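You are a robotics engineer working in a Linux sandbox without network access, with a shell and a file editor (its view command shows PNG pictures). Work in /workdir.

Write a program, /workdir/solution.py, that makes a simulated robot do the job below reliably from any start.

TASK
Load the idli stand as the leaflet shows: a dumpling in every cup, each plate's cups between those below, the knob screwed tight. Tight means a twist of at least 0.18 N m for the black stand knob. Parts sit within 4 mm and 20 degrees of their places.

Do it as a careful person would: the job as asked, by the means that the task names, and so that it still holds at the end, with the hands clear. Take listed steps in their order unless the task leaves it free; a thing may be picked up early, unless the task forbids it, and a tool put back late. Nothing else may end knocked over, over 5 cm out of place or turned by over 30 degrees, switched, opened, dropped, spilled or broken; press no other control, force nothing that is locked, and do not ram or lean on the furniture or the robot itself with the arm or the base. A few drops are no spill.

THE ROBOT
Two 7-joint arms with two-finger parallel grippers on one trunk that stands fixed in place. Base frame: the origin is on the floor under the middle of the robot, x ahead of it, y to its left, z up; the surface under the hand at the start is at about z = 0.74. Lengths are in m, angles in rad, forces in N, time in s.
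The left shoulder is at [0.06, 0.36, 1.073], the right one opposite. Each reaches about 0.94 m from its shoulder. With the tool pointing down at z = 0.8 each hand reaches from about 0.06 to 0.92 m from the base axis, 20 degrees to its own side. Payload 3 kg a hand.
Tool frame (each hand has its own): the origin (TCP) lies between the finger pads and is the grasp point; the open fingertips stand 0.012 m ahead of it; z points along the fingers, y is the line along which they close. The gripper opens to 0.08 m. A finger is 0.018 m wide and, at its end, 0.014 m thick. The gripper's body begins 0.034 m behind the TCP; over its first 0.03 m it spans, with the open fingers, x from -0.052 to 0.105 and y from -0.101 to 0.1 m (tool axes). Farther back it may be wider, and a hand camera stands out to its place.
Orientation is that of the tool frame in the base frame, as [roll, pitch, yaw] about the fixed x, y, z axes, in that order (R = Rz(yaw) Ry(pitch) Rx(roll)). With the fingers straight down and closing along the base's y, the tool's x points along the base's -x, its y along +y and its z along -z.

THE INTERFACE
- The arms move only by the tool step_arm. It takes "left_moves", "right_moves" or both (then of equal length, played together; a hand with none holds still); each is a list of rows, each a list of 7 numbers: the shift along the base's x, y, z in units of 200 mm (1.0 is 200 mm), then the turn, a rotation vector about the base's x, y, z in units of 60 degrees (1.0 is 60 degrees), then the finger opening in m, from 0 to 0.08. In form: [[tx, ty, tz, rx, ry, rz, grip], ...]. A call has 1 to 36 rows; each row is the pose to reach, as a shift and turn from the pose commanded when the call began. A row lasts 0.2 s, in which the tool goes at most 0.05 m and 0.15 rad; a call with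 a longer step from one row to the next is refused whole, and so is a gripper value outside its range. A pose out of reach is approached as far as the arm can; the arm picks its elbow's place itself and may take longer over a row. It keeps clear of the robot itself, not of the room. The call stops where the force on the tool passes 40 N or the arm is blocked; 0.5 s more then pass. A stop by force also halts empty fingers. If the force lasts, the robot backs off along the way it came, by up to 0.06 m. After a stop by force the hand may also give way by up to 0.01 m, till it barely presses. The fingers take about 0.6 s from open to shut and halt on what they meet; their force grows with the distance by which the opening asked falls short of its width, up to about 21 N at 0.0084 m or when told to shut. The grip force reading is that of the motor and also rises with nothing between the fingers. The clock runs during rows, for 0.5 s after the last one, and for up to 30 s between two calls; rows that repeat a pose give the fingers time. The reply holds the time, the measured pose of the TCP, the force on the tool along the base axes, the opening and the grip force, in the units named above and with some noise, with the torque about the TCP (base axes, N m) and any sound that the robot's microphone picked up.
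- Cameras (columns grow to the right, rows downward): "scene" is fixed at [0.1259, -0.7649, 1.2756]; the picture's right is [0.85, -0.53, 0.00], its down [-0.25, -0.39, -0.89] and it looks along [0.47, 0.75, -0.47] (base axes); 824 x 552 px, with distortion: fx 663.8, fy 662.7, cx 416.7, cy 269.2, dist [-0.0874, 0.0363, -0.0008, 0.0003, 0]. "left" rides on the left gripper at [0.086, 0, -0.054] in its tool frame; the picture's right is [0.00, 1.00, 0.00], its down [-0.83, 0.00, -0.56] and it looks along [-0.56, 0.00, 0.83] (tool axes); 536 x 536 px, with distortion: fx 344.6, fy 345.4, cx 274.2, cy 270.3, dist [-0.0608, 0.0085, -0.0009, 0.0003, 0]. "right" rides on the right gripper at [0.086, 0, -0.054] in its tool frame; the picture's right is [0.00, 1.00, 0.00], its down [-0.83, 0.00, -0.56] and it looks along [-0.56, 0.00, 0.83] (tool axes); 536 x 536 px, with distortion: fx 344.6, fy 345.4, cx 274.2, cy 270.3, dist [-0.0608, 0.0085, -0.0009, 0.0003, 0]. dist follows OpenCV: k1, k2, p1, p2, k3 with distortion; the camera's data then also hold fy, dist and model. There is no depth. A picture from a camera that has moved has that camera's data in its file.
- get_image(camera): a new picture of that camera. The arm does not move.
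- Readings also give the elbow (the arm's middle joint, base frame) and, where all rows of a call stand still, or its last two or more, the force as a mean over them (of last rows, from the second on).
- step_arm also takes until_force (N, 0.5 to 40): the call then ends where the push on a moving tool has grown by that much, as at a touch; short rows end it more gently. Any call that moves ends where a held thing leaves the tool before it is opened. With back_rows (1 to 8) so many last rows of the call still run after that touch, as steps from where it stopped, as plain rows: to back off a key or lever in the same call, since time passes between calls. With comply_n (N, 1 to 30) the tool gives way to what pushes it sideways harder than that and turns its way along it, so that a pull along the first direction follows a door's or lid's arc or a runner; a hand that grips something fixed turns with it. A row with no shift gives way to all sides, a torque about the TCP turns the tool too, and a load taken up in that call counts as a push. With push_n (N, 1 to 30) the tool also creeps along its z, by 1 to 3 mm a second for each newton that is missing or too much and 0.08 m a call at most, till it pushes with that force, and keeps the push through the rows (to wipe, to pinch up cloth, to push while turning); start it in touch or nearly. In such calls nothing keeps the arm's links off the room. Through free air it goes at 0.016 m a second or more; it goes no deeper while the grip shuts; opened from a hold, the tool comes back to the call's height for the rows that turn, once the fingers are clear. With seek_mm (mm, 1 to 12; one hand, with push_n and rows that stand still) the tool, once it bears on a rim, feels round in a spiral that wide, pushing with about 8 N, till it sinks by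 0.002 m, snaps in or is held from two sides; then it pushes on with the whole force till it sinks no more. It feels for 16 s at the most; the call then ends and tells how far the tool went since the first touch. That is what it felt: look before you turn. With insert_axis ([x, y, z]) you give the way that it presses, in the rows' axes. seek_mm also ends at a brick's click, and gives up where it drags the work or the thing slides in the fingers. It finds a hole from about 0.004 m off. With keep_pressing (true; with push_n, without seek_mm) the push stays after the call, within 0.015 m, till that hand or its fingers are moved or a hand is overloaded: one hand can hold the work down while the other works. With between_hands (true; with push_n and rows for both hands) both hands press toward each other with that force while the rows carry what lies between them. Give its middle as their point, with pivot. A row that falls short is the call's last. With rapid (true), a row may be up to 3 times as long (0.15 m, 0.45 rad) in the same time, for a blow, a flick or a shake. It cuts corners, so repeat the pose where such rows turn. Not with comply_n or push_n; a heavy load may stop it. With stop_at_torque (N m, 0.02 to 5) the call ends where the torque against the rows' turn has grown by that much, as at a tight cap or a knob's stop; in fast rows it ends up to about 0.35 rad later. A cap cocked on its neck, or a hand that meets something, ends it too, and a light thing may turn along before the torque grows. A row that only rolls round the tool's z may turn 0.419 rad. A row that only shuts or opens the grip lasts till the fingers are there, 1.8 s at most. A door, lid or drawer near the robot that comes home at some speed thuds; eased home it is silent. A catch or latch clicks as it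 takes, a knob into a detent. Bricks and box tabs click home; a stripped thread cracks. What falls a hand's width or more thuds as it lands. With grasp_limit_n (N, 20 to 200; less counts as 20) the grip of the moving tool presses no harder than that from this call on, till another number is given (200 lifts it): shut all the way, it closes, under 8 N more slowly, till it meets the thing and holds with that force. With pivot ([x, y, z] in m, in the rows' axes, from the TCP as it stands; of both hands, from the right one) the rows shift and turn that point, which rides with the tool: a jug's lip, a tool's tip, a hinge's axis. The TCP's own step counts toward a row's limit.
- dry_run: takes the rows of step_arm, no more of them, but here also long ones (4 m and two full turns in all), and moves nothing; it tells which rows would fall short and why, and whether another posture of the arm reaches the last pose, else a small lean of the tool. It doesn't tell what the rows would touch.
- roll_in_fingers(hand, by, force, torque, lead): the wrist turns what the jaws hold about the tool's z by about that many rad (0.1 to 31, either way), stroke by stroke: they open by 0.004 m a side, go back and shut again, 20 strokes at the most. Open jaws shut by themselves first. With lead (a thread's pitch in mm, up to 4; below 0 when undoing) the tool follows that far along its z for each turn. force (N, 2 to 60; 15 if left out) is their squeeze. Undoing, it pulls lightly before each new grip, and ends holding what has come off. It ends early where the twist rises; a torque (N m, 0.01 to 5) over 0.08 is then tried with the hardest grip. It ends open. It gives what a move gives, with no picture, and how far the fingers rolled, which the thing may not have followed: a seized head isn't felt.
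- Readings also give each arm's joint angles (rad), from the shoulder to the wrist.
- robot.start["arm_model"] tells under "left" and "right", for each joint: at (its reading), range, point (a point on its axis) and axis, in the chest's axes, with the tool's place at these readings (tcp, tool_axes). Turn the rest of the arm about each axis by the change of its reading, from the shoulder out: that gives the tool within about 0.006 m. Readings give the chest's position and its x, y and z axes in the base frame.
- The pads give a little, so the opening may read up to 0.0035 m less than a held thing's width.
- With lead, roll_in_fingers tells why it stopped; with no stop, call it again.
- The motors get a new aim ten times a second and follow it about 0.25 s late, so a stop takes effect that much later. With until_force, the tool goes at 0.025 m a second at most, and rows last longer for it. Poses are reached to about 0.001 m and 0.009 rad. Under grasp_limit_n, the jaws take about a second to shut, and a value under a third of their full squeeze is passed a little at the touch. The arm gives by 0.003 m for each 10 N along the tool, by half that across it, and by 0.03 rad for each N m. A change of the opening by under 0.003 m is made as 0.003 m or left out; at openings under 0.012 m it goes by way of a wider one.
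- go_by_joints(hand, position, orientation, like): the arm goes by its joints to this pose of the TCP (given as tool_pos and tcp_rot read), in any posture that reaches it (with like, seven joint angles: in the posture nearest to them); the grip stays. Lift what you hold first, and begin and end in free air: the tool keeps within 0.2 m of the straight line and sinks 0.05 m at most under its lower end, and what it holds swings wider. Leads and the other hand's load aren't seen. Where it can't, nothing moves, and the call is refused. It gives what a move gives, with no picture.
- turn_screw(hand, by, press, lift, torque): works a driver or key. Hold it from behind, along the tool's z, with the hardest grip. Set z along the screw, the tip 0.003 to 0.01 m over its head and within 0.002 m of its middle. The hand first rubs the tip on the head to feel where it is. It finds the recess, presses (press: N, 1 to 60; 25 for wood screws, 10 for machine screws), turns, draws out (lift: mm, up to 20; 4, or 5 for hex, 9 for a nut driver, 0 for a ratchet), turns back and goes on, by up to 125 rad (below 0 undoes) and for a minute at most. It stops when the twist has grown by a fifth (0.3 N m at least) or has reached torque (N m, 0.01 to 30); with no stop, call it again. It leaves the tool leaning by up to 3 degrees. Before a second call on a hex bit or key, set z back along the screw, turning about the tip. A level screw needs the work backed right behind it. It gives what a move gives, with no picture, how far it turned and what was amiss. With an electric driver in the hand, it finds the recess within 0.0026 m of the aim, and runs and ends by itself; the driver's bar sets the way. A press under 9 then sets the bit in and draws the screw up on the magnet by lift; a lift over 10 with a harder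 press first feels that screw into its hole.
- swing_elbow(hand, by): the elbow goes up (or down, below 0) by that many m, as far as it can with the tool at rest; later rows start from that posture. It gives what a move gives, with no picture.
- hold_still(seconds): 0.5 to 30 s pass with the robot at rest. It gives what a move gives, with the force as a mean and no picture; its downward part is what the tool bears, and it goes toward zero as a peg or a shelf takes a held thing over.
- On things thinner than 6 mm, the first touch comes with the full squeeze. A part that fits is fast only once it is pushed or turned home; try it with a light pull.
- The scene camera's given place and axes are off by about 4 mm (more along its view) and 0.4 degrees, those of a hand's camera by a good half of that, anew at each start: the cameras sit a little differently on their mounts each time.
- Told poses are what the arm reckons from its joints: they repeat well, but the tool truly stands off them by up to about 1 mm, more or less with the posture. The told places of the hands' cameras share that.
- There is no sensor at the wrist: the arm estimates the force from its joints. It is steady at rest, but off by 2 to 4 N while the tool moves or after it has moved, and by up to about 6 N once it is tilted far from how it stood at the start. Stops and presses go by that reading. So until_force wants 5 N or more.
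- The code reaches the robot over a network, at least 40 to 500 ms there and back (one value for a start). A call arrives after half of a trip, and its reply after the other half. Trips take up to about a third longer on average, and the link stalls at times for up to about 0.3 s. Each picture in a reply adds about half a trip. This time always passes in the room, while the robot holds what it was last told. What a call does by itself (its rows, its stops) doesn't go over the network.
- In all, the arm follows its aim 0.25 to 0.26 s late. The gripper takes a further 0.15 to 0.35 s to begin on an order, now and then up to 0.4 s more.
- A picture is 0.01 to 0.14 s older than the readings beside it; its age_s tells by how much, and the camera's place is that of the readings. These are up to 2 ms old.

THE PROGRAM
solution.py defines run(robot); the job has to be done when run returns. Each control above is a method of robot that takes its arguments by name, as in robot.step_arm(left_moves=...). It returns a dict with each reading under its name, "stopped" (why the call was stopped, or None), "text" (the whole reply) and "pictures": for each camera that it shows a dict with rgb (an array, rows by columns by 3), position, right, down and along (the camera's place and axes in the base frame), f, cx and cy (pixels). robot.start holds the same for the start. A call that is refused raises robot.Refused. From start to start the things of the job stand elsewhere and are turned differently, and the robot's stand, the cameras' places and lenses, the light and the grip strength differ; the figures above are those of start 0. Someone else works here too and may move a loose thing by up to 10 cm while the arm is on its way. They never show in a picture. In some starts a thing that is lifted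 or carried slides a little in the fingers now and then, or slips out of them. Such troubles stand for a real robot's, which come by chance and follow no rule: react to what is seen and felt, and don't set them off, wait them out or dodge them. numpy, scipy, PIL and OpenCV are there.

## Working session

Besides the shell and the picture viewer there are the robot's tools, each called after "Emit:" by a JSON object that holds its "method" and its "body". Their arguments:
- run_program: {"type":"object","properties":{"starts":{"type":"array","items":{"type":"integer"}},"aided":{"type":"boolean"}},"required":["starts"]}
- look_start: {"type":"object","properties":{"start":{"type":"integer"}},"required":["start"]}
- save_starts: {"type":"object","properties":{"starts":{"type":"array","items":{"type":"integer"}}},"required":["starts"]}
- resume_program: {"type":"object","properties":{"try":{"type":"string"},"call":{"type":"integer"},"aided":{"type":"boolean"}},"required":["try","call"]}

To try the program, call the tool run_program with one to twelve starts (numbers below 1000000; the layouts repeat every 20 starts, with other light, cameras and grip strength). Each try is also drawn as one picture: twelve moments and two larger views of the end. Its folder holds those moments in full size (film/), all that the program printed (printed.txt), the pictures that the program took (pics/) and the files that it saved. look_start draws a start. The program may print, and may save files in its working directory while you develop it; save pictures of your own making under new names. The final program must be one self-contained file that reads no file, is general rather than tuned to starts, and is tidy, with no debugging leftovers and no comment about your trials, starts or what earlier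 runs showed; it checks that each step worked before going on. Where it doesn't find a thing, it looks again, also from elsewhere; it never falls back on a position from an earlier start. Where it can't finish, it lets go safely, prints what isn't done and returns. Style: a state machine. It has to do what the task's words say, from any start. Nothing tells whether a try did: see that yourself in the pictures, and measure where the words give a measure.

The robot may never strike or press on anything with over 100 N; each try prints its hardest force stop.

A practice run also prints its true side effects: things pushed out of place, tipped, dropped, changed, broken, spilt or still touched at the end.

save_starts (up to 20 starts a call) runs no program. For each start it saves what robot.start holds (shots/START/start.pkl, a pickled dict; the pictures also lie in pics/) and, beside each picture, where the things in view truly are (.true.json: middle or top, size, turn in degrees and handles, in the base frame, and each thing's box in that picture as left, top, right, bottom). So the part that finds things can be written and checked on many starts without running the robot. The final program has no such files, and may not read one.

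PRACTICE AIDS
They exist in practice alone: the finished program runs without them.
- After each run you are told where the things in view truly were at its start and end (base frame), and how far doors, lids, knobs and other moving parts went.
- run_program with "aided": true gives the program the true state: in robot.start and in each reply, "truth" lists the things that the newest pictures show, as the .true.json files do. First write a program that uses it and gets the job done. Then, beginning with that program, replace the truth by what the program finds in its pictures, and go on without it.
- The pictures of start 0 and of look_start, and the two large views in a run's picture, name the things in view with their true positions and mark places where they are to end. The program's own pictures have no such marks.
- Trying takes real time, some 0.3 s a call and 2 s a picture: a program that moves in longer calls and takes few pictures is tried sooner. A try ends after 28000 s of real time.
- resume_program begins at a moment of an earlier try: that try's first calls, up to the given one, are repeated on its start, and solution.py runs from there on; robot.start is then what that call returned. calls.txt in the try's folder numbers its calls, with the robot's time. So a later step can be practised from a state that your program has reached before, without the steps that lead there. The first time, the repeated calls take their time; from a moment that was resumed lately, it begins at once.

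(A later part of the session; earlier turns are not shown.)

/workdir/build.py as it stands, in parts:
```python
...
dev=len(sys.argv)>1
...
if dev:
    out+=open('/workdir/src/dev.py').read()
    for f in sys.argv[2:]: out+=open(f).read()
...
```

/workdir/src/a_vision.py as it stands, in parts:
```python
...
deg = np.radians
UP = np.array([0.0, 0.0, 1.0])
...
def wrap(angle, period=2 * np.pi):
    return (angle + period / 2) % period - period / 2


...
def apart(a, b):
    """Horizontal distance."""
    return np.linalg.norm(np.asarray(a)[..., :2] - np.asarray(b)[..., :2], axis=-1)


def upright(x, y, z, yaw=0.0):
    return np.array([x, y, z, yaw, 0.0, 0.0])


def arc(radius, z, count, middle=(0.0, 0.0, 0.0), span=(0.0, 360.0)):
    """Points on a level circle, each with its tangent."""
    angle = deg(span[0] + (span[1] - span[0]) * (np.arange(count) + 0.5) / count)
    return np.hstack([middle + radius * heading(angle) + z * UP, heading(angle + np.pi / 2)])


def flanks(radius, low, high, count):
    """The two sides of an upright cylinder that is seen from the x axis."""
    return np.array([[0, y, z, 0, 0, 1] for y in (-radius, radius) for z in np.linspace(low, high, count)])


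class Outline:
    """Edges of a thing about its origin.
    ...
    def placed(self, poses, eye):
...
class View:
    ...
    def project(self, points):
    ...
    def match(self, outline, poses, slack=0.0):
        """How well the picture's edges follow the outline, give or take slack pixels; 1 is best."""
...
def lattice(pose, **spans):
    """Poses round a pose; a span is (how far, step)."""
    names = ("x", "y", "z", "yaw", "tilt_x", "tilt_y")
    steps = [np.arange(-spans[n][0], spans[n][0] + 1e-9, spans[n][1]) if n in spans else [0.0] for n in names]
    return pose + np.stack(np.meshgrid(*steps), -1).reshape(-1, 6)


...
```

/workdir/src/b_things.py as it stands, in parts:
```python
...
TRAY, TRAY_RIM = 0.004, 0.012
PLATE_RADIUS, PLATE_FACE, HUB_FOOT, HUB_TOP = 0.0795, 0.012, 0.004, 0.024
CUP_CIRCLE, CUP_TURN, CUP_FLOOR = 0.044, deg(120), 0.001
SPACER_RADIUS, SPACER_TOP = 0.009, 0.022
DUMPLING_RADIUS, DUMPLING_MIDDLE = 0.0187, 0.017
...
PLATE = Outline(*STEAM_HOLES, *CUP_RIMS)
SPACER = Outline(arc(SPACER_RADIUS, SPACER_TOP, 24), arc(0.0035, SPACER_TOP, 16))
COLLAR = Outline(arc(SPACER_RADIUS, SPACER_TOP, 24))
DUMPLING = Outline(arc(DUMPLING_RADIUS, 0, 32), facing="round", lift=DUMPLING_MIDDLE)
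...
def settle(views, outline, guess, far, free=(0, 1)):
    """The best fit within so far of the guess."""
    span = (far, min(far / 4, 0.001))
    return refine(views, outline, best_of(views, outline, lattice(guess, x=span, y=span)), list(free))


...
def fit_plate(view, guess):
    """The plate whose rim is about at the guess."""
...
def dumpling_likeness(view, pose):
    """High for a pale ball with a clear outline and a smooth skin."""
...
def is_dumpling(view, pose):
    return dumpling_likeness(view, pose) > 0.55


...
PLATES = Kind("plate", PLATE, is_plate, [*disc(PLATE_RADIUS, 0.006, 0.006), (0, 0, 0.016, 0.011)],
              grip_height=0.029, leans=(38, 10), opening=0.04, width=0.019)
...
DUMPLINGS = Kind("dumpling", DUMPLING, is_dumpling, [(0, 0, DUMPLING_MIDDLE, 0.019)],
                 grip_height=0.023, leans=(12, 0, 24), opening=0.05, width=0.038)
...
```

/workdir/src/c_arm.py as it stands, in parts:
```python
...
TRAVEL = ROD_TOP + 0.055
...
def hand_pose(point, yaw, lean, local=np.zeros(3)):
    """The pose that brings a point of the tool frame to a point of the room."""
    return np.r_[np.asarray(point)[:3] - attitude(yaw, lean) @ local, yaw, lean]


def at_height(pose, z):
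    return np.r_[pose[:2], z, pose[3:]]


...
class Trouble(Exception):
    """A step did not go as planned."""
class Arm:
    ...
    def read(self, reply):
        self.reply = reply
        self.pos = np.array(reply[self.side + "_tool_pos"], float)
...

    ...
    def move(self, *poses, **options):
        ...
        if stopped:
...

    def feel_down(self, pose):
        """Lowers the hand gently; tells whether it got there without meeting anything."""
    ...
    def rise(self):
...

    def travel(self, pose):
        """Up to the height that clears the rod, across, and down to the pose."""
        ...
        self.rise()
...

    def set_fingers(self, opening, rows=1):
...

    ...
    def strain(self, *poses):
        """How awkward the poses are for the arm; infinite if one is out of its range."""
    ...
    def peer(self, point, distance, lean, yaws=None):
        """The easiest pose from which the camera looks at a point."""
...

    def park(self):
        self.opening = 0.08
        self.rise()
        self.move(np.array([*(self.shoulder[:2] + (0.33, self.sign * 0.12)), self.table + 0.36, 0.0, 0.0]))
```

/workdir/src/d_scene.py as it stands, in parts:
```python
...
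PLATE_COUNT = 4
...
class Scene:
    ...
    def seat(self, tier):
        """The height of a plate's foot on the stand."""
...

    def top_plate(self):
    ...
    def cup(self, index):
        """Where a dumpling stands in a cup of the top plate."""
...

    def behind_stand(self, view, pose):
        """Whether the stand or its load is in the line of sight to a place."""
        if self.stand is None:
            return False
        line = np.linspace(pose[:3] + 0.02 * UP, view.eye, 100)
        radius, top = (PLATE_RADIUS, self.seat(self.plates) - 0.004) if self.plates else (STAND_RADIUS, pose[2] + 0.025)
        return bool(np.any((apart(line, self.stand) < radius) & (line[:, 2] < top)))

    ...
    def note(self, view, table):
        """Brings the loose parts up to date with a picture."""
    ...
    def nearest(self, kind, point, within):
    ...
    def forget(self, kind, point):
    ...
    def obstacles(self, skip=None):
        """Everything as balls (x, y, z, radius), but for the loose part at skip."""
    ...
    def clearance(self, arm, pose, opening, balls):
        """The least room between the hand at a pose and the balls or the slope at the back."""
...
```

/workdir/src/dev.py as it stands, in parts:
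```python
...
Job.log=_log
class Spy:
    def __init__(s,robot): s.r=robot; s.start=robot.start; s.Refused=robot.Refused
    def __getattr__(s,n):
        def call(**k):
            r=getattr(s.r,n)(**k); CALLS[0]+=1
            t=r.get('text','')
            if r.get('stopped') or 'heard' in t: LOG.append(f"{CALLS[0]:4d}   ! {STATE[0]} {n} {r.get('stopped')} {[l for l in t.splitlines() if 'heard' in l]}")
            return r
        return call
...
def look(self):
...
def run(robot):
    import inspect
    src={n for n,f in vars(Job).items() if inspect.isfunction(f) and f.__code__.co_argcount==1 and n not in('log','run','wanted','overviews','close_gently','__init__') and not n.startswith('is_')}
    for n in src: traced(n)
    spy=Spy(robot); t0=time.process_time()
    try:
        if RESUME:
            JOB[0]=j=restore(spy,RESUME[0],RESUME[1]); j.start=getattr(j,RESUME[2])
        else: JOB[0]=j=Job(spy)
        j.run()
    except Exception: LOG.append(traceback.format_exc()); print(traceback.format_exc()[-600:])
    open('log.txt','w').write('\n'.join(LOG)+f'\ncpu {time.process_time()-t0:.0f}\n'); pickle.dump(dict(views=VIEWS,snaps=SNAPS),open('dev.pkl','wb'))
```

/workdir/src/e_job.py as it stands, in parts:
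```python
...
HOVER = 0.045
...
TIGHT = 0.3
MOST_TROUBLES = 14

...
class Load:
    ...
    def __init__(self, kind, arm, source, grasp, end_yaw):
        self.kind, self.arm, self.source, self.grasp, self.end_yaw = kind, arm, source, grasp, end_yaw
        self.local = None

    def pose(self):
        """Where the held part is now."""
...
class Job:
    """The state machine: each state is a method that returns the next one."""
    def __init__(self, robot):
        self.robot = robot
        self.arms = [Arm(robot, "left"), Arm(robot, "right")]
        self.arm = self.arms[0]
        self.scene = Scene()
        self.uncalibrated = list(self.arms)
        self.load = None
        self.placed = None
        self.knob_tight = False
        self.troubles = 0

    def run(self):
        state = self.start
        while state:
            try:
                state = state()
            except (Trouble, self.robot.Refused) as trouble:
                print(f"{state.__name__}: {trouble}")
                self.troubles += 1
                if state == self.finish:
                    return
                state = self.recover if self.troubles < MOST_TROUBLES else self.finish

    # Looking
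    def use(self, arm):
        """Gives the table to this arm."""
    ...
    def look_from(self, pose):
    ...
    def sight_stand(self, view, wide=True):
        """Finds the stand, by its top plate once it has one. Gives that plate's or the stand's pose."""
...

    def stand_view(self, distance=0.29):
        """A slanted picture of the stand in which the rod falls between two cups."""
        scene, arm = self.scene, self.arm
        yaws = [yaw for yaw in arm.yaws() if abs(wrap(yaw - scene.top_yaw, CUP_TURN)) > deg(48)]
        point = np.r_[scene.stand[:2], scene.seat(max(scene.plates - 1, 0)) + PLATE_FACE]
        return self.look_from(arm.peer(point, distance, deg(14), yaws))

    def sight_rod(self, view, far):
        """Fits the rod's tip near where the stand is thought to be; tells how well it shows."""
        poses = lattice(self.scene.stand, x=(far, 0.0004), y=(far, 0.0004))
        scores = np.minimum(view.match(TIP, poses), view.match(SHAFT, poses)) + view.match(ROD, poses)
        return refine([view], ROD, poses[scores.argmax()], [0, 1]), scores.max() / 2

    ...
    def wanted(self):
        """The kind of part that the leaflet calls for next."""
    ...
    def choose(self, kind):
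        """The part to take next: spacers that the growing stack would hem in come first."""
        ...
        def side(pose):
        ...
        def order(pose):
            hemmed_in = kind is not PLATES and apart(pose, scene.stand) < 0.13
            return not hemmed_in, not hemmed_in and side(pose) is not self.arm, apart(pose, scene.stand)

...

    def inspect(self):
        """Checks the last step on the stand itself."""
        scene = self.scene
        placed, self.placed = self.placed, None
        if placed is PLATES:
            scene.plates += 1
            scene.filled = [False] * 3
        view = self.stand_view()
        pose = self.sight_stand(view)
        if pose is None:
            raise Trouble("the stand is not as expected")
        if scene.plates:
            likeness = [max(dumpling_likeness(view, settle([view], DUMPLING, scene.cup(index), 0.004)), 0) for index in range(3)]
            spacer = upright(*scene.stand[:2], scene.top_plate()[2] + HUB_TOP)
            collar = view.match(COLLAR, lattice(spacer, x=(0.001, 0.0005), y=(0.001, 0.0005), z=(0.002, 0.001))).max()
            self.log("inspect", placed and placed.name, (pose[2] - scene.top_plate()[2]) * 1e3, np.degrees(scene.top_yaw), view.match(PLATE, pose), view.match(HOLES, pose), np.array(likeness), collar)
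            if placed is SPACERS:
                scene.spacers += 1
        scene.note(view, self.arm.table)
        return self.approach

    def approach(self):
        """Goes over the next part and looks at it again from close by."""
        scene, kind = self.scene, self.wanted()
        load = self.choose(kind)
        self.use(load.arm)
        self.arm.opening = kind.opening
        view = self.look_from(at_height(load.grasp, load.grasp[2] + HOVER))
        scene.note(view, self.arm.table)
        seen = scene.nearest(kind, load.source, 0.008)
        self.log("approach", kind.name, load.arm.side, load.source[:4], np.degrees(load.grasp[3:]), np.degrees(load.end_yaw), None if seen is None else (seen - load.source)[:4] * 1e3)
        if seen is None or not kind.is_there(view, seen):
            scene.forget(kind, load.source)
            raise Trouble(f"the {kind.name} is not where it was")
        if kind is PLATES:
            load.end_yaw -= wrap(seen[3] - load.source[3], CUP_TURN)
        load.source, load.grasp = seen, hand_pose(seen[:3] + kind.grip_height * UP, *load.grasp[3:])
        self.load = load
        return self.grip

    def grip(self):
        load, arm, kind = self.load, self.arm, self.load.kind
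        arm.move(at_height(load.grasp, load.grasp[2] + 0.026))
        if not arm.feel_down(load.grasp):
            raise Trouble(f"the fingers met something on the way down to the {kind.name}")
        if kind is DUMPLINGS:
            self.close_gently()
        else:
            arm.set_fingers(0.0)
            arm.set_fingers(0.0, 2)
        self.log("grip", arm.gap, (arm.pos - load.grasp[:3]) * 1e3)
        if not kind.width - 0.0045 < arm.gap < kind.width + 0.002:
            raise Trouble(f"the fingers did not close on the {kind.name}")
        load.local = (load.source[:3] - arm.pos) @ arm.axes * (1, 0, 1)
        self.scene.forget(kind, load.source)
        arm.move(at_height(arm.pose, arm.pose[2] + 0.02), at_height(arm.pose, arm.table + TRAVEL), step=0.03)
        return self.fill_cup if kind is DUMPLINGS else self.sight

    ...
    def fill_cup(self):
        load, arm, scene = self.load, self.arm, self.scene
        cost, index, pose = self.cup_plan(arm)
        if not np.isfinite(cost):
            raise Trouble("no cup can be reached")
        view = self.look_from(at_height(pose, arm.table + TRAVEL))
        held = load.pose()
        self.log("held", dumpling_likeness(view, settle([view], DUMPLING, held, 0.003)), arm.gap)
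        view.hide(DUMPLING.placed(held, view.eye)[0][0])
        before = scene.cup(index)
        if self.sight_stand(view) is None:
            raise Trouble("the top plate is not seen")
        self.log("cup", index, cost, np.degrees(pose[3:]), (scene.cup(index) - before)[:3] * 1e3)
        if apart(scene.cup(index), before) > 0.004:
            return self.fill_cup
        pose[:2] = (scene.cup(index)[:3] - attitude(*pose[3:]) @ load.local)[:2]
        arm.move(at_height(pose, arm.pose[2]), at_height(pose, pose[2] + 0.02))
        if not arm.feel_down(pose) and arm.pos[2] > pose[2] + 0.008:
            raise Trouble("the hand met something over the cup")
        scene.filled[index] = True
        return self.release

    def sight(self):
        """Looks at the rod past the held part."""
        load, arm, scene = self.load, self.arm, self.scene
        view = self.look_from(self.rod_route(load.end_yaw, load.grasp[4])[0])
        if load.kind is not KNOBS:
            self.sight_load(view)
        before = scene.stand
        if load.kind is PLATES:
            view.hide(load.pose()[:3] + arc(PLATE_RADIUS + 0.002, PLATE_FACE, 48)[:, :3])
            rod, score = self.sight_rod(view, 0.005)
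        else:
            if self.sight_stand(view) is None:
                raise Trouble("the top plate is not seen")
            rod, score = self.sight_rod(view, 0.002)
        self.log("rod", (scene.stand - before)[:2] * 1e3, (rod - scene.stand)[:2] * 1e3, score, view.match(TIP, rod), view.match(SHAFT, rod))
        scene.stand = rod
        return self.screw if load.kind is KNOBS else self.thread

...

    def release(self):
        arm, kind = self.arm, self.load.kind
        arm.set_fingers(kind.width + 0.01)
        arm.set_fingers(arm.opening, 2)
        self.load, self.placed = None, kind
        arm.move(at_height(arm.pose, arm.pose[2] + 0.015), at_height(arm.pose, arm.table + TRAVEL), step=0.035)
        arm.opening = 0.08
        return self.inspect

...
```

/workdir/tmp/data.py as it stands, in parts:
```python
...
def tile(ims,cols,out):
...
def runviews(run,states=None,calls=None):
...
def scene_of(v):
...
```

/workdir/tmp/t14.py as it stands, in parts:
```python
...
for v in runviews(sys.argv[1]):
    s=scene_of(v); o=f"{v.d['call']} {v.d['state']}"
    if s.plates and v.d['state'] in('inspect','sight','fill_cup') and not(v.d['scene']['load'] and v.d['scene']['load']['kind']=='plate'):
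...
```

View /workdir/tmp/m.png

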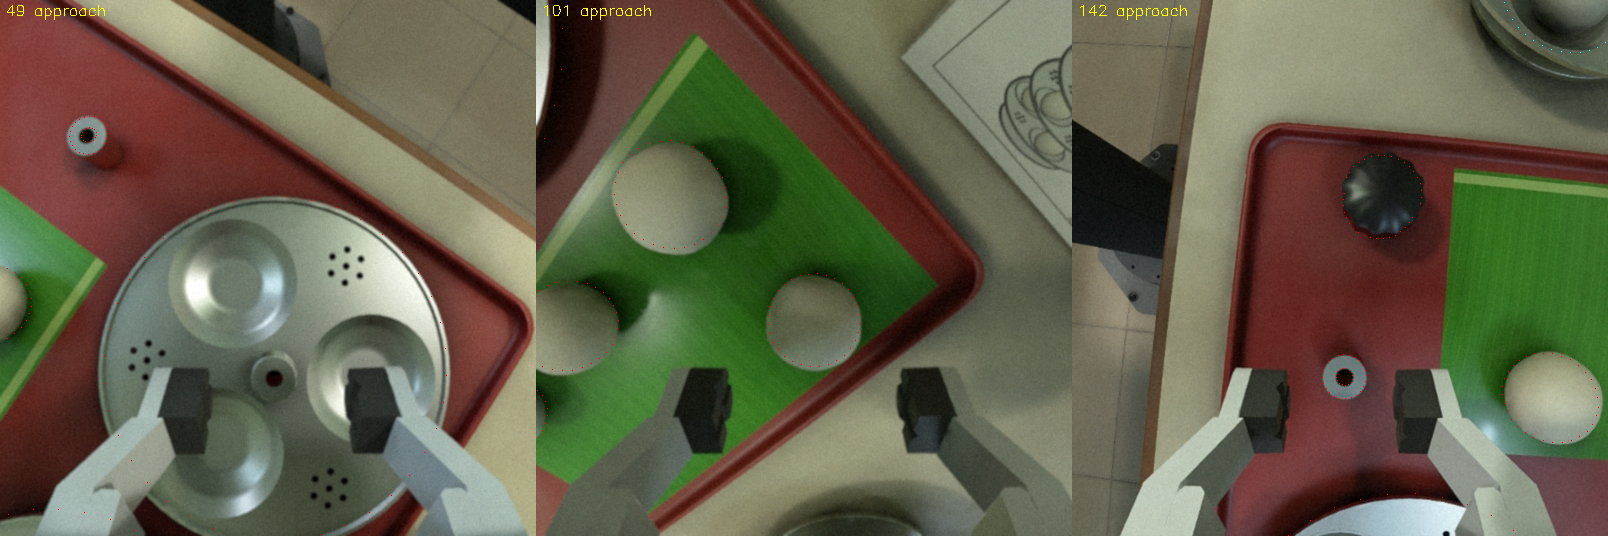

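```bash
cd /workdir/tmp && cat > t16.py <<'E'
from data import *
from d_scene import *
ims=[]
for v in runviews(13,calls=[66,98,139,159,178,228,149,237]):
    s=scene_of(v); p=fit_plate(v,s.top_plate())
    u=v.project(p[:3]+[0,0,0.035]); w=int(v.lens[0,0]*0.05/np.linalg.norm(v.eye-p[:3]))
    im=cv2.resize(cv2.getRectSubPix(v.picture['rgb'],(2*w,2*w),tuple(map(float,u))),(380,380),interpolation=cv2.INTER_CUBIC); cv2.putText(im,f"{v.d['call']}",(1,15),0,0.5,(0,255,255),1); ims.append(im)
tile(ims,4,'m.png')
E
python t16.py
```

```text
(no output)
```

View /workdir/tmp/m.png

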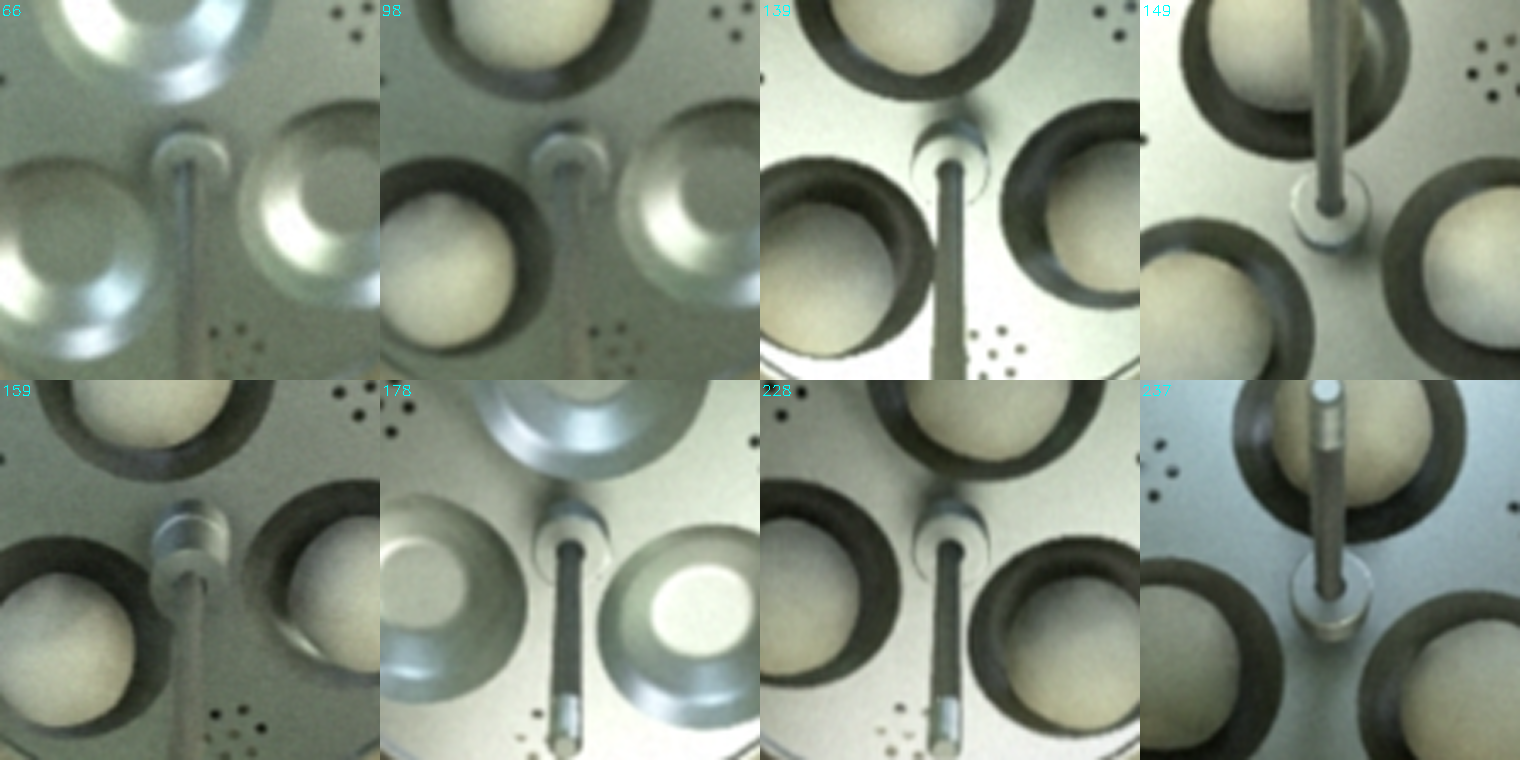

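```bash
cd /workdir && python - <<'E'
import re
def sub(f,a,b,n=1):
    s=open(f).read(); assert s.count(a)>=1,(f,a); open(f,'w').write(s.replace(a,b) if n==0 else s.replace(a,b,n))
B,C,D,E='src/b_things.py','src/c_arm.py','src/d_scene.py','src/e_job.py'
sub(B,'COLLAR = Outline(arc(SPACER_RADIUS, SPACER_TOP, 24))',
 'COLLAR = Outline(arc(SPACER_RADIUS, SPACER_TOP, 14, span=(-75, 75)), flanks(SPACER_RADIUS, 0.004, 0.02, 5),\n                 facing="upright")')
sub(C,'''    def park(self):
        self.opening = 0.08
        self.rise()
''','''    def park(self):
        self.rise()
        self.opening = 0.08
''')
sub(D,'''    def behind_stand(self''','''    def top_load(self):
        """Whether each cup of the top plate holds a dumpling, and its hub a spacer."""
        return [*self.filled, self.spacers == self.plates]

    def read_top(self, view):
        """The same as a picture shows it."""
        balls = [settle([view], DUMPLING, self.cup(index), 0.004) for index in range(3)]
        hub = lattice(self.top_plate() + upright(0, 0, HUB_TOP), x=(0.001, 0.0005), y=(0.001, 0.0005))
        return [*(is_dumpling(view, ball) for ball in balls), view.match(COLLAR, hub).max() > 0.4]

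    def behind_stand(self''')
s=open(E).read()
a=s.index('    def stand_view('); b=s.index('    def sight_rod(')
s=s[:a]+'''    def stand_views(self):
        """Slanted pictures of the stand from its three sides, so that the rod falls between two cups."""
        scene, arm = self.scene, self.arm
        yaws = [yaw for yaw in arm.yaws() if abs(wrap(yaw - scene.top_yaw, CUP_TURN)) > deg(48)]
        for _ in range(3):
            point = np.r_[scene.stand[:2], scene.seat(max(scene.plates - 1, 0)) + PLATE_FACE]
            pose = arm.peer(point, 0.29, deg(8), yaws)
            if np.isfinite(arm.strain(pose)):
                yield self.look_from(pose)
            yaws = [yaw for yaw in yaws if abs(wrap(yaw - pose[3])) > deg(40)]

'''+s[b:]
a=s.index('    def inspect('); b=s.index('    def grip(')
s=s[:a]+'''    def inspect(self):
        """Checks on the stand itself what has been done; where it is not as expected, three views decide."""
        scene, readings = self.scene, []
        placed, self.placed = self.placed, None
        for view in self.stand_views():
            if self.sight_stand(view) is None:
                continue
            scene.note(view, self.arm.table)
            if not scene.plates:
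                return self.approach
            readings.append(scene.read_top(view))
            self.log("inspect", placed and placed.name, *self.dev_top(view))
            if readings[-1] == scene.top_load():
                return self.approach
        if readings:
            *scene.filled, spacer = (np.mean(readings, 0) + 0.01 * np.array(scene.top_load()) > 0.5).tolist()
            scene.spacers = scene.plates - 1 + spacer
            return self.survey
        if placed is PLATES:
            scene.plates -= 1
            scene.filled = [scene.plates > 0] * 3
        raise Trouble("the stand is not as expected")

    def approach(self):
        """Goes over the next part and looks at it again from close by."""
        scene, kind = self.scene, self.wanted()
        load, count = self.choose(kind), len(scene.loose[kind])
        arm = load.arm
        self.use(arm)
        arm.opening = kind.opening
        view = self.look_from(at_height(load.grasp, load.grasp[2] + HOVER))
        scene.note(view, arm.table)
        seen = scene.nearest(kind, load.source, 0.008)
        self.log("approach", kind.name, arm.side, load.source[:4], np.degrees(load.grasp[3:]), np.degrees(load.end_yaw), None if seen is None else (seen - load.source)[:4] * 1e3)
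        if seen is None and len(scene.loose[kind]) >= count:
            return self.approach
        if seen is None or not kind.is_there(view, seen):
            scene.forget(kind, load.source)
            raise Trouble(f"the {kind.name} is not where it was")
        if kind is PLATES:
            load.end_yaw -= wrap(seen[3] - load.source[3], CUP_TURN)
        load.source, load.grasp = seen, hand_pose(seen[:3] + kind.grip_height * UP, *load.grasp[3:])
        if scene.clearance(arm, load.grasp, kind.opening, scene.obstacles(skip=seen)) < 0.001:
            return self.approach
        self.load = load
        return self.grip

'''+s[b:]
s=s.replace('''            raise Trouble("the hand met something over the cup")
        scene.filled[index] = True
        return self.release''','''            raise Trouble("the hand met something over the cup")
        scene.filled[index] = True
        return self.release''')
s=s.replace('''        if load.kind is PLATES:
            scene.top_yaw = load.pose()[3]
        return self.release
''','''        if load.kind is PLATES:
            scene.plates, scene.top_yaw, scene.filled = scene.plates + 1, load.pose()[3], [False] * 3
        else:
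            scene.spacers += 1
        return self.release
''')
a=s.index('    def release(')
s=s[:a]+'''    def let_go(self):
        arm = self.arm
        arm.set_fingers(self.load.kind.width + 0.01)
        arm.set_fingers(arm.opening, 2)
        self.load = None
        arm.move(at_height(arm.pose, arm.pose[2] + 0.015), at_height(arm.pose, arm.table + TRAVEL), step=0.035)
        arm.opening = 0.08

    def release(self):
        self.placed = self.load.kind
        self.let_go()
        return self.inspect

    def screw(self):
        return None

    def put_back(self):
        """Sets the held part down where it came from."""
        arm, grasp = self.arm, self.load.grasp
        arm.travel(at_height(grasp, grasp[2] + HOVER))
        arm.feel_down(grasp)
        self.let_go()
        return self.survey

    def holds(self):
        """Whether a part is in the fingers."""
        load, arm = self.load, self.arm
        if load is None or load.local is None:
            return False
        arm.set_fingers(arm.opening, 2)
        if load.kind is not DUMPLINGS:
            return arm.gap > load.kind.width / 2
        view = arm.look()
        self.log("holds", dumpling_likeness(view, settle([view], DUMPLING, load.pose(), 0.004)))
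        return dumpling_likeness(view, settle([view], DUMPLING, load.pose(), 0.004)) > 0.15

    def recover(self):
        """Gets clear, then tries again with a held part or else looks over the table anew."""
        load, arm = self.load, self.arm
        if self.holds():
            load.tries += 1
            if load.tries > 2:
                return self.put_back
            return self.fill_cup if load.kind is DUMPLINGS else self.sight
        if load:
            arm.set_fingers(load.kind.opening)
        self.load = None
        arm.rise()
        arm.opening = 0.08
        return self.calibrate if self.uncalibrated else self.survey

    def finish(self):
        """Tells what is not done, sets down what is held and takes the hands away."""
        scene = self.scene
        if not self.knob_tight:
            dumplings = 3 * max(scene.plates - 1, 0) + sum(scene.filled)
            print(f"Not done: the stand holds {scene.plates} of {PLATE_COUNT} plates, {dumplings} of "
                  f"{3 * PLATE_COUNT} dumplings and {scene.spacers} of {PLATE_COUNT - 1} spacers; the knob is not tight.")
        if self.holds():
            self.put_back()
        self.arm.park()


def run(robot):
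    Job(robot).run()
'''
s=s.replace("        self.local = None\n","        self.local = None\n        self.tries = 0\n",1)
s=s.replace('''        state = self.start
        while state:
            try:
                state = state()
            except (Trouble, self.robot.Refused) as trouble:
                print(f"{state.__name__}: {trouble}")
                self.troubles += 1
                if state == self.finish:
                    return
                state = self.recover if self.troubles < MOST_TROUBLES else self.finish
''','''        state, steps, troubles = self.start, 0, 0
        while state:
            steps += 1
            if steps > MOST_STEPS or troubles > MOST_TROUBLES:
                state = self.finish
            try:
                state = state()
            except (Trouble, self.robot.Refused) as trouble:
                print(f"{state.__name__}: {trouble}")
                troubles += 1
                state = None if state == self.finish else self.recover
''').replace("        self.troubles = 0\n","").replace("MOST_TROUBLES = 14","MOST_STEPS, MOST_TROUBLES = 300, 16")
s=s.replace('''            return not hemmed_in, not hemmed_in and side(pose) is not self.arm, apart(pose, scene.stand)''',
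'''            strayed = kind is DUMPLINGS and pose[2] < self.arm.table + TRAY / 2
            return not hemmed_in, strayed, not hemmed_in and side(pose) is not self.arm, apart(pose, scene.stand)''')
open(E,'w').write(s)
sub('src/dev.py',"'close_gently',","'close_gently','stand_views','let_go','holds',")
sub('src/dev.py',"class Spy:","""def dev_top(self,view):
    s=self.scene; p=fit_plate(view,s.top_plate()); B=[settle([view],DUMPLING,s.cup(i),0.004) for i in range(3)]
    hub=lattice(s.top_plate()+upright(0,0,HUB_TOP),x=(0.001,0.0005),y=(0.001,0.0005))
    return 'dz',(p[2]-s.top_plate()[2])*1e3,'yaw',np.degrees(s.top_yaw),'at',s.stand[:2]*1e3,view.match(PLATE,p),np.array([dumpling_likeness(view,b) for b in B]),'off',np.array([apart(b,s.cup(i))*1e3*s.filled[i] for i,b in enumerate(B)]),'collar',view.match(COLLAR,hub).max(),''.join('01'[int(x)] for x in s.top_load())
Job.dev_top=dev_top
class Spy:""")
E
cat > tmp/mkresume.py <<'E'
"""mkresume.py RUN CALL STATE [start_state]: writes tmp/resume.py"""
import sys,glob,pickle,zlib,base64
run=glob.glob(f'/workdir/runs/{int(sys.argv[1]):03d}_*')[0] if sys.argv[1].isdigit() else '/workdir/runs/'+sys.argv[1]
S=pickle.load(open(run+'/dev.pkl','rb'))['snaps']; key=(int(sys.argv[2]),sys.argv[3])
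open('/workdir/tmp/resume.py','w').write(f"\nRESUME=({base64.b64encode(zlib.compress(pickle.dumps(S[key])))!r},{key[0]},{sys.argv[-1]!r})\n")
E
cd tmp && cat > t17.py <<'E'
from data import *
from d_scene import *
for v in runviews(sys.argv[1],states=['inspect','fill_cup','approach']):
    s=scene_of(v)
    if v.d['state']=='inspect' and s.plates:
        p=fit_plate(v,s.top_plate()); s.stand[:2]=p[:2]
        hub=lattice(s.top_plate()+upright(0,0,HUB_TOP),x=(0.001,0.0005),y=(0.001,0.0005)); print(v.d['call'],'collar',v.match(COLLAR,hub).max().round(2))
    if v.d['state']!='inspect':
        g=upright(*(v.d['pos']+v.d['rot']@[0,0,0.006]-[0,0,DUMPLING_MIDDLE])); print(v.d['call'],v.d['state'],round(float(dumpling_likeness(v,settle([v],DUMPLING,g,0.004))),2))
E
python t17.py 13 | paste -sd' ' | fold -w 200; cd ..; python build.py dev
```

```text
49 approach -0.26 66 collar 0.24 68 approach 0.0 75 fill_cup 0.5 82 collar 0.07 84 approach 0.0 91 fill_cup 0.42 98 collar 0.27 101 approach -0.68 121 collar 0.11 123 approach 0.0 132 fill_cup 0.66 13
9 collar 0.07 142 approach 0.11 159 collar 0.57 161 approach -0.17 178 collar 0.12 181 approach -0.07 188 fill_cup 0.71 195 collar 0.03 197 approach -0.45 205 fill_cup 0.46 212 collar -0.01 214 approa
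ch 0.0 221 fill_cup 0.67 228 collar 0.04 230 approach 0.02
```

Emit:
{"method": "run_program", "body": {"starts": [0,3]}}

```text
start 0: the program ran to its end; ended at 804 s after 457 calls; force stops 0; side effects: idli knob is still touched; picture: runs/014_start0/film.png
truly, at the start (base frame, m): idli stand middle [0.54, 0.061, 0.826], turned -84.0 degrees; idli plate middle [0.47, 0.426, 0.756], turned -90.0 degrees; rice dumpling middle [0.522, 0.299, 0.761], turned -90.0 degrees; rice dumpling middle [0.597, 0.299, 0.761], turned -40.0 degrees; rice dumpling middle [0.672, 0.299, 0.761], turned 10.0 degrees; steel spacer middle [0.432, 0.297, 0.754], turned -90.0 degrees; idli plate middle [0.47, -0.286, 0.756], turned -75.0 degrees; rice dumpling middle [0.522, -0.159, 0.761], turned -70.0 degrees; rice dumpling middle [0.597, -0.159, 0.761], turned -20.0 degrees; rice dumpling middle [0.672, -0.159, 0.761], turned 30.0 degrees; steel spacer middle [0.432, -0.157, 0.754], turned -90.0 degrees; idli plate middle [0.644, 0.426, 0.756], turned -60.0 degrees; rice dumpling middle [0.522, 0.229, 0.761], turned -50.0 degrees; rice dumpling middle [0.597, 0.229, 0.761], turned 0.0 degrees; rice dumpling middle [0.672, 0.229, 0.761], turned 50.0 degrees; steel spacer middle [0.437, 0.146, 0.75], turned 112.0 degrees
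truly, at the end (base frame, m): idli stand middle [0.54, 0.06, 0.826], turned -84.0 degrees; idli plate middle [0.539, 0.06, 0.77], turned -90.0 degrees; rice dumpling middle [0.581, 0.056, 0.857], turned -114.0 degrees; rice dumpling middle [0.513, 0.024, 0.857], turned -135.0 degrees; rice dumpling middle [0.523, 0.101, 0.857], turned 95.0 degrees; steel spacer middle [0.539, 0.06, 0.872], turned -89.0 degrees; idli plate middle [0.54, 0.06, 0.81], turned -31.0 degrees; rice dumpling middle [0.562, 0.099, 0.897], turned -55.0 degrees; rice dumpling middle [0.497, 0.062, 0.897], turned 0.0 degrees; rice dumpling middle [0.56, 0.023, 0.897], turned 100.0 degrees; idli plate middle [0.54, 0.06, 0.85], turned -97.0 degrees; rice dumpling middle [0.583, 0.059, 0.777], turned -51.0 degrees; rice dumpling middle [0.517, 0.021, 0.777], turned -45.0 degrees; idli plate middle [0.54, 0.06, 0.89], turned -31.0 degrees; rice dumpling middle [0.561, 0.021, 0.817], turned 30.0 degrees; rice dumpling middle [0.496, 0.06, 0.817], turned -134.0 degrees
approach: no plate is seen where it can be gripped
approach: no plate is seen where it can be gripped

start 3: the program ran to its end; ended at 3164 s after 1528 calls; force stops 0; side effects: none; picture: runs/014_start3/film.png
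truly, at the start (base frame, m): idli stand middle [0.538, 0.02, 0.826], turned -100.0 degrees; idli plate middle [0.402, 0.369, 0.756], turned -89.0 degrees; rice dumpling middle [0.455, 0.243, 0.761], turned -89.0 degrees; rice dumpling middle [0.53, 0.244, 0.761], turned -39.0 degrees; rice dumpling middle [0.605, 0.244, 0.761], turned 11.0 degrees; steel spacer middle [0.365, 0.24, 0.754], turned -89.0 degrees; idli plate middle [0.42, -0.328, 0.756], turned -79.0 degrees; rice dumpling middle [0.481, -0.205, 0.761], turned -74.0 degrees; rice dumpling middle [0.556, -0.211, 0.761], turned -24.0 degrees; rice dumpling middle [0.63, -0.216, 0.761], turned 26.0 degrees; steel spacer middle [0.391, -0.197, 0.754], turned -94.0 degrees; idli plate middle [0.576, 0.371, 0.756], turned -59.0 degrees; rice dumpling middle [0.456, 0.173, 0.761], turned -49.0 degrees; rice dumpling middle [0.531, 0.174, 0.761], turned 1.0 degrees; rice dumpling middle [0.606, 0.174, 0.761], turned 51.0 degrees; steel spacer middle [0.441, 0.033, 0.75], turned 165.0 degrees
truly, at the end (base frame, m): idli stand middle [0.536, 0.018, 0.826], turned -100.0 degrees; idli plate middle [0.536, 0.018, 0.85], turned -79.0 degrees; rice dumpling middle [0.454, 0.239, 0.761], turned -90.0 degrees; idli plate middle [0.536, 0.018, 0.81], turned -31.0 degrees; rice dumpling middle [0.507, -0.27, 0.761], turned 153.0 degrees; rice dumpling middle [0.558, 0.056, 0.896], turned 51.0 degrees; idli plate middle [0.535, 0.018, 0.77], turned -89.0 degrees; idli plate middle [0.536, 0.019, 0.89], turned -32.0 degrees; rice dumpling middle [0.506, 0.05, 0.857], turned 26.0 degrees; black stand knob middle [0.396, -0.134, 0.758], turned -94.0 degrees; red tray middle [0.49, 0.296, 0.746], turned -89.0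 degrees; red tray middle [0.512, -0.261, 0.746], turned -94.0 degrees
Not done: the stand holds 4 of 4 plates, 10 of 12 dumplings and 3 of 3 spacers; the knob is not tight.
```

```bash
cd /workdir; ls runs | tail -3
```

```text
013_start0
014_start0
014_start3
```

```bash
cd /workdir; cut -c1-200 runs/014_start0/log.txt | grep -v -E "^ *[0-9]+ (grip|cup|held)"
```

```text
  13 calib left [-1.2 0.933 0.0988 1.21 -1.47 1.52] 0.7439 0.3265
  27 calib right [1.52 -0.447 -2.97 0.894 -0.381 1.11] 0.7441 0.2383
  45 survey {'plate': 4, 'spacer': 3, 'dumpling': 14, 'knob': 1} [0.539 0.0624 0.74] 0.7441
  50 approach plate left [0.468 0.426 0.742 0] [35 38] 34.84 [2.23 0.903 2.36 0.794]
  57 load plate [0.31 -0.274 -0.34] [0.176 -0.257 0.173] 0.7422
  57 rod [0 0] [-0.894 -0.921] 0.5874 [0.503] [0.863]
  61 poke [-0.333 -0.22 3.09] [0.367 0.38 -10.4] None [1.2, -0.2, -1.0]
  62 down True [-0.275 -0.574 -0.274] None [-0.4, 0.0, -0.5]
  67 inspect plate dz -0.6542 yaw 0.17 at [538 59.6] [0.758] [0.124 0.214 0.269] off [0 0 0] collar 0.1509 0000
  70 approach dumpling left [0.521 0.23 0.744 0] [-35 12] -35 [0.783 -1.28 0 0]
  84 inspect dumpling dz -1.009 yaw 1.2 at [539 59] [0.662] [0.683 0.299 0.263] off [1.89 0 0] collar 0.07173 1000
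  87 approach dumpling left [0.596 0.23 0.744 0] [-40 12] -40 [0.727 -1.11 0 0]
 101 inspect dumpling dz -0.8189 yaw 0.1093 at [538 59.4] [0.785] [0.762 0.268 0.634] off [0.821 0 0.783] collar 0.03313 1010
 104 approach dumpling left [0.671 0.23 0.744 0] [-135 12] -135 [0.299 -1.07 0 0]
 120 inspect dumpling dz -0.7079 yaw 0.1066 at [538 59.6] [0.839] [0.736 0.898 0.756] off [1.01 1.02 1.33] collar 0.1568 1110
 124 approach spacer right [0.436 0.147 0.74 0] [125 38] 125 [0.92 -0.314 0.203 0]
 131 load spacer [0.315 0.461 -0.56] [0 0 0] 0.8162
 131 rod [0.338 -0.291] [0.65 -0.29] 0.6676 [0.576] [0.928]
 135 poke [0.457 0.193 2.56] [-0.577 -0.0304 -10] None [1.2, -3.4, 0.0]
 136 down True [-0.59 0.643 -0.477] None [0.5, -1.8, -0.3]
 141 inspect spacer dz -0.4652 yaw -0.1726 at [538 60.1] [0.771] [0.78 0.71 0.85] off [1.36 1.26 1.43] collar 0.4558 1111
 144 approach plate right [0.469 -0.288 0.742 0.259] [80 38] 125.1 [-0.033 2.25 3.26 1.44]
 151 load plate [-1.73 0.848 0.0618] [-0.638 0.529 0.414] 0.7262
 151 rod [0 0] [0.761 -0.645] 0.6404 [0.546] [0.915]
 155 poke [-0.28 -0.0325 3.55] [0.0911 0 -10.3] None [0.4, -0.3, 0.5]
 156 down True [-0.332 -0.126 -0.879] None [-1.0, -2.3, 0.6]
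 161 inspect plate dz -0.4036 yaw 58.89 at [540 58.6] [0.723] [0.198 0.143 0.283] off [0 0 0] collar 0.06158 0000
 164 approach dumpling right [0.522 -0.0902 0.744 0] [-55 12] -55 [-0.511 1.86 0 0]
 167   ! grip step_arm stopped in row 2 (right hand): the held thing left the tool; the commanded pose is now the measured one []
 180 inspect dumpling dz -1.044 yaw 58.31 at [540 59] [0.729] [0.776 0.114 0.158] off [1.15 0 0] collar 0.06995 1000
 183 approach dumpling right [0.597 -0.0908 0.744 0] [-40 12] -40 [-0.165 2.15 0 0]
 197 inspect dumpling dz -0.7078 yaw 58.8 at [540 58.5] [0.748] [0.838 0.258 0.769] off [1.02 0 0.833] collar 0.03147 1010
 199 approach dumpling right [0.684 -0.0951 0.744 0] [25 0] 25 [-0.949 1.13 0 0]
 202   ! grip step_arm stopped in row 2 (right hand): the held thing left the tool; the commanded pose is now the measured one []
 213 inspect dumpling dz -0.5514 yaw 58.81 at [540 58.8] [0.824] [0.772 0.731 0.817] off [0.121 1.56 0.746] collar 0.06778 1110
 216 approach spacer right [0.432 -0.158 0.744 0] [-85 38] -70 [-0.688 0.54 0 0]
 223 load spacer [0.47 -0.335 -1.07] [0 0 0] 0.6103
 223 rod [-0.356 0.603] [-0.315 0.538] 0.7152 [0.66] [0.977]
 227 poke [-0.773 -0.429 2.27] [-0.388 0.115 -9.93] None [-0.9, -1.3, 0.6]
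 228 down True [-0.137 0.311 0.38] None [0.6, 0.1, 0.0]
 233 inspect spacer dz -0.7799 yaw 58.81 at [540 58.5] [0.816] [0.795 0.895 0.742] off [0.922 1.31 0.828] collar 0.6413 1111
 233 TROUBLE approach: no plate is seen where it can be gripped
 250 survey {'plate': 2, 'spacer': 1, 'dumpling': 8, 'knob': 1} [0.539 0.0609 0.74] 0.7441
 252 inspect None dz -1.048 yaw 59.02 at [540 58.2] [0.728] [0.762 0.882 0.764] off [1.23 1.51 0.882] collar 0.6343 1111
 254 approach plate left [0.644 0.426 0.742 0.526] [90 38] 59.85 [-0.177 0.728 2.41 0.879]
 261 load plate [0.232 0.344 -1.25] [0.0565 0 0] 0.8273
 261 rod [0 0] [2.44 5.3] 0.3027 [0.164] [0.671]
 265   ! thread step_arm stopped in row 3 (left hand): the force on the tool changed by as much as was asked; the commanded pose now lies on the row's line, as far along as the tool got []
 266   ! thread step_arm stopped in row 2 (left hand): the force on the tool changed by as much as was asked; the commanded pose now lies on the row's line, as far along as the tool got []
 266 poke [0.663 0.509 2.77] [0.358 0.654 0.468] stopped in row 2 (left hand): the force on the tool changed by as much as was asked; the commanded pose now lies on the row's line, as far along as the
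 270   ! thread step_arm stopped in row 3 (left hand): the force on the tool changed by as much as was asked; the commanded pose now lies on the row's line, as far along as the tool got []
 271   ! thread step_arm stopped in row 2 (left hand): the force on the tool changed by as much as was asked; the commanded pose now lies on the row's line, as far along as the tool got []
 271 poke [-0.531 -0.734 3.37] [-0.1 -0.661 0.267] stopped in row 2 (left hand): the force on the tool changed by as much as was asked; the commanded pose now lies on the row's line, as far along as t
 275   ! thread step_arm stopped in row 3 (left hand): the force on the tool changed by as much as was asked; the commanded pose now lies on the row's line, as far along as the tool got []
 276   ! thread step_arm stopped in row 2 (left hand): the force on the tool changed by as much as was asked; the commanded pose now lies on the row's line, as far along as the tool got []
 276 poke [0.0349 0.187 3.67] [0.335 0.387 -0.334] stopped in row 2 (left hand): the force on the tool changed by as much as was asked; the commanded pose now lies on the row's line, as far along as t
 280   ! thread step_arm stopped in row 3 (left hand): the force on the tool changed by as much as was asked; the commanded pose now lies on the row's line, as far along as the tool got []
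 281   ! thread step_arm stopped in row 2 (left hand): the force on the tool changed by as much as was asked; the commanded pose now lies on the row's line, as far along as the tool got []
 281 poke [-0.369 0.216 3.37] [0.702 -0.696 -1.83] stopped in row 2 (left hand): the force on the tool changed by as much as was asked; the commanded pose now lies on the row's line, as far along as t
 285 poke [-0.307 -0.444 3.47] [0.134 -0.421 -9.53] None [0.9, -2.9, 0.5]
 286   ! thread step_arm stopped in row 2 (left hand): the force on the tool changed by as much as was asked; the commanded pose now lies on the row's line, as far along as the tool got []
 287   ! thread step_arm stopped in row 2 (left hand): the force on the tool changed by as much as was asked; the commanded pose now lies on the row's line, as far along as the tool got []
 287 down False [-0.221 -0.431 58.1] stopped in row 2 (left hand): the force on the tool changed by as much as was asked; the commanded pose now lies on the row's line, as far along as the tool got [-
 292 inspect plate dz -0.45 yaw -7.21 at [539 59.9] [0.777] [0.123 0.287 0.217] off [0 0 0] collar -0.0989 0000
 294 approach dumpling left [0.52 0.3 0.744 0] [-5 12] -5 [0.888 -1.35 0 0]
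 309 inspect dumpling dz -1.634 yaw -6.743 at [540 59.3] [0.727] [0.742 0.315 0.29] off [3.32 0 0] collar 0.1481 1000
 311 approach dumpling left [0.595 0.301 0.744 0] [-5 12] -5 [1.03 -1.9 0 0]
 314   ! grip step_arm stopped in row 2 (left hand): the held thing left the tool; the commanded pose is now the measured one []
 326 inspect dumpling dz -1.389 yaw -7.31 at [539 59] [0.805] [0.723 0.298 0.662] off [2.79 0 1.22] collar 0.1032 1010
 328 approach dumpling left [0.671 0.301 0.744 0] [-5 12] -5 [-0.181 -1.53 0 0]
 342 inspect dumpling dz -0.816 yaw -7.276 at [539 60.3] [0.722] [0.754 0.801 0.877] off [2.42 0.475 1.89] collar 0.116 1110
 344 approach spacer left [0.43 0.296 0.744 0] [35 38] 35 [1.76 1.48 0 0]
 351 load spacer [-0.567 0.698 -1.69] [0 0 0] 0.5137
 351 rod [-0.8 -0.613] [0.0587 0.0776] 0.6199 [0.554] [0.77]
 355 poke [0.649 0.309 3.09] [0.0468 0.351 -10.2] None [1.6, 2.0, 0.2]
 356 down True [0.905 0.296 0.254] None [1.9, 3.2, 1.7]
 361 inspect spacer dz -1.281 yaw -7.238 at [539 59.4] [0.835] [0.708 0.892 0.71] off [2.62 1.05 1.32] collar 0.785 1111
 361 TROUBLE approach: no plate is seen where it can be gripped
 378 survey {'plate': 1, 'spacer': 0, 'dumpling': 6, 'knob': 1} [0.538 0.0585 0.74] 0.7441
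 380 inspect None dz -1.015 yaw -7.487 at [540 59.8] [0.712] [0.723 0.797 0.888] off [2.32 0.384 1.95] collar 0.5837 1111
 382 approach plate right [0.645 -0.287 0.744 0.789] [110 38] 124.8 [-0.963 2.08 0.693 -4.97]
 389 load plate [-0.0943 0.43 0] [-0.958 -0.634 0.323] 0.7103
 389 rod [0 0] [0.392 -0.672] 0.5908 [0.515] [0.694]
 393 poke [0.0547 -0.242 2.64] [-0.414 0.48 -9.46] None [1.0, -1.3, 0.2]
 394 down True [-0.958 1.11 0.656] None [-3.2, -0.4, -0.4]
 399 inspect plate dz -0.6729 yaw 58.7 at [539 59.8] [0.805] [0.196 0.114 0.267] off [0 0 0] collar 0.1322 0000
 401 approach dumpling right [0.522 -0.161 0.744 0] [25 12] 25 [-0.827 1.18 0 0]
 415 inspect dumpling dz -2.044 yaw 59.83 at [541 59.9] [0.6] [0.817 0.154 0.0766] off [2.74 0 0] collar -0.02249 1000
 417 approach dumpling right [0.595 -0.161 0.744 0] [20 12] 20 [1.37 1.1 0 0]
 420   ! grip step_arm stopped in row 2 (right hand): the held thing left the tool; the commanded pose is now the measured one []
 432 inspect dumpling dz -1.56 yaw 59.62 at [539 59.7] [0.613] [0.809 0.897 0.0822] off [2.17 1.92 0] collar -0.05008 1100
 434 approach dumpling right [0.67 -0.16 0.744 0] [20 12] 20 [0.423 1.11 0 0]
 448 inspect dumpling dz -0.6946 yaw 58.82 at [539 60] [0.885] [0.801 0.755 0.883] off [1.54 0.472 1.33] collar 0.06022 1110
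 450 approach knob right [0.44 -0.0811 0.744 0] [40 0] 40 [-0.451 0.914 0 0]
 457 rod [-1.04 -0.776] [0.719 0.96] 0.2738 [0.543] [0.155]
cpu 176
```

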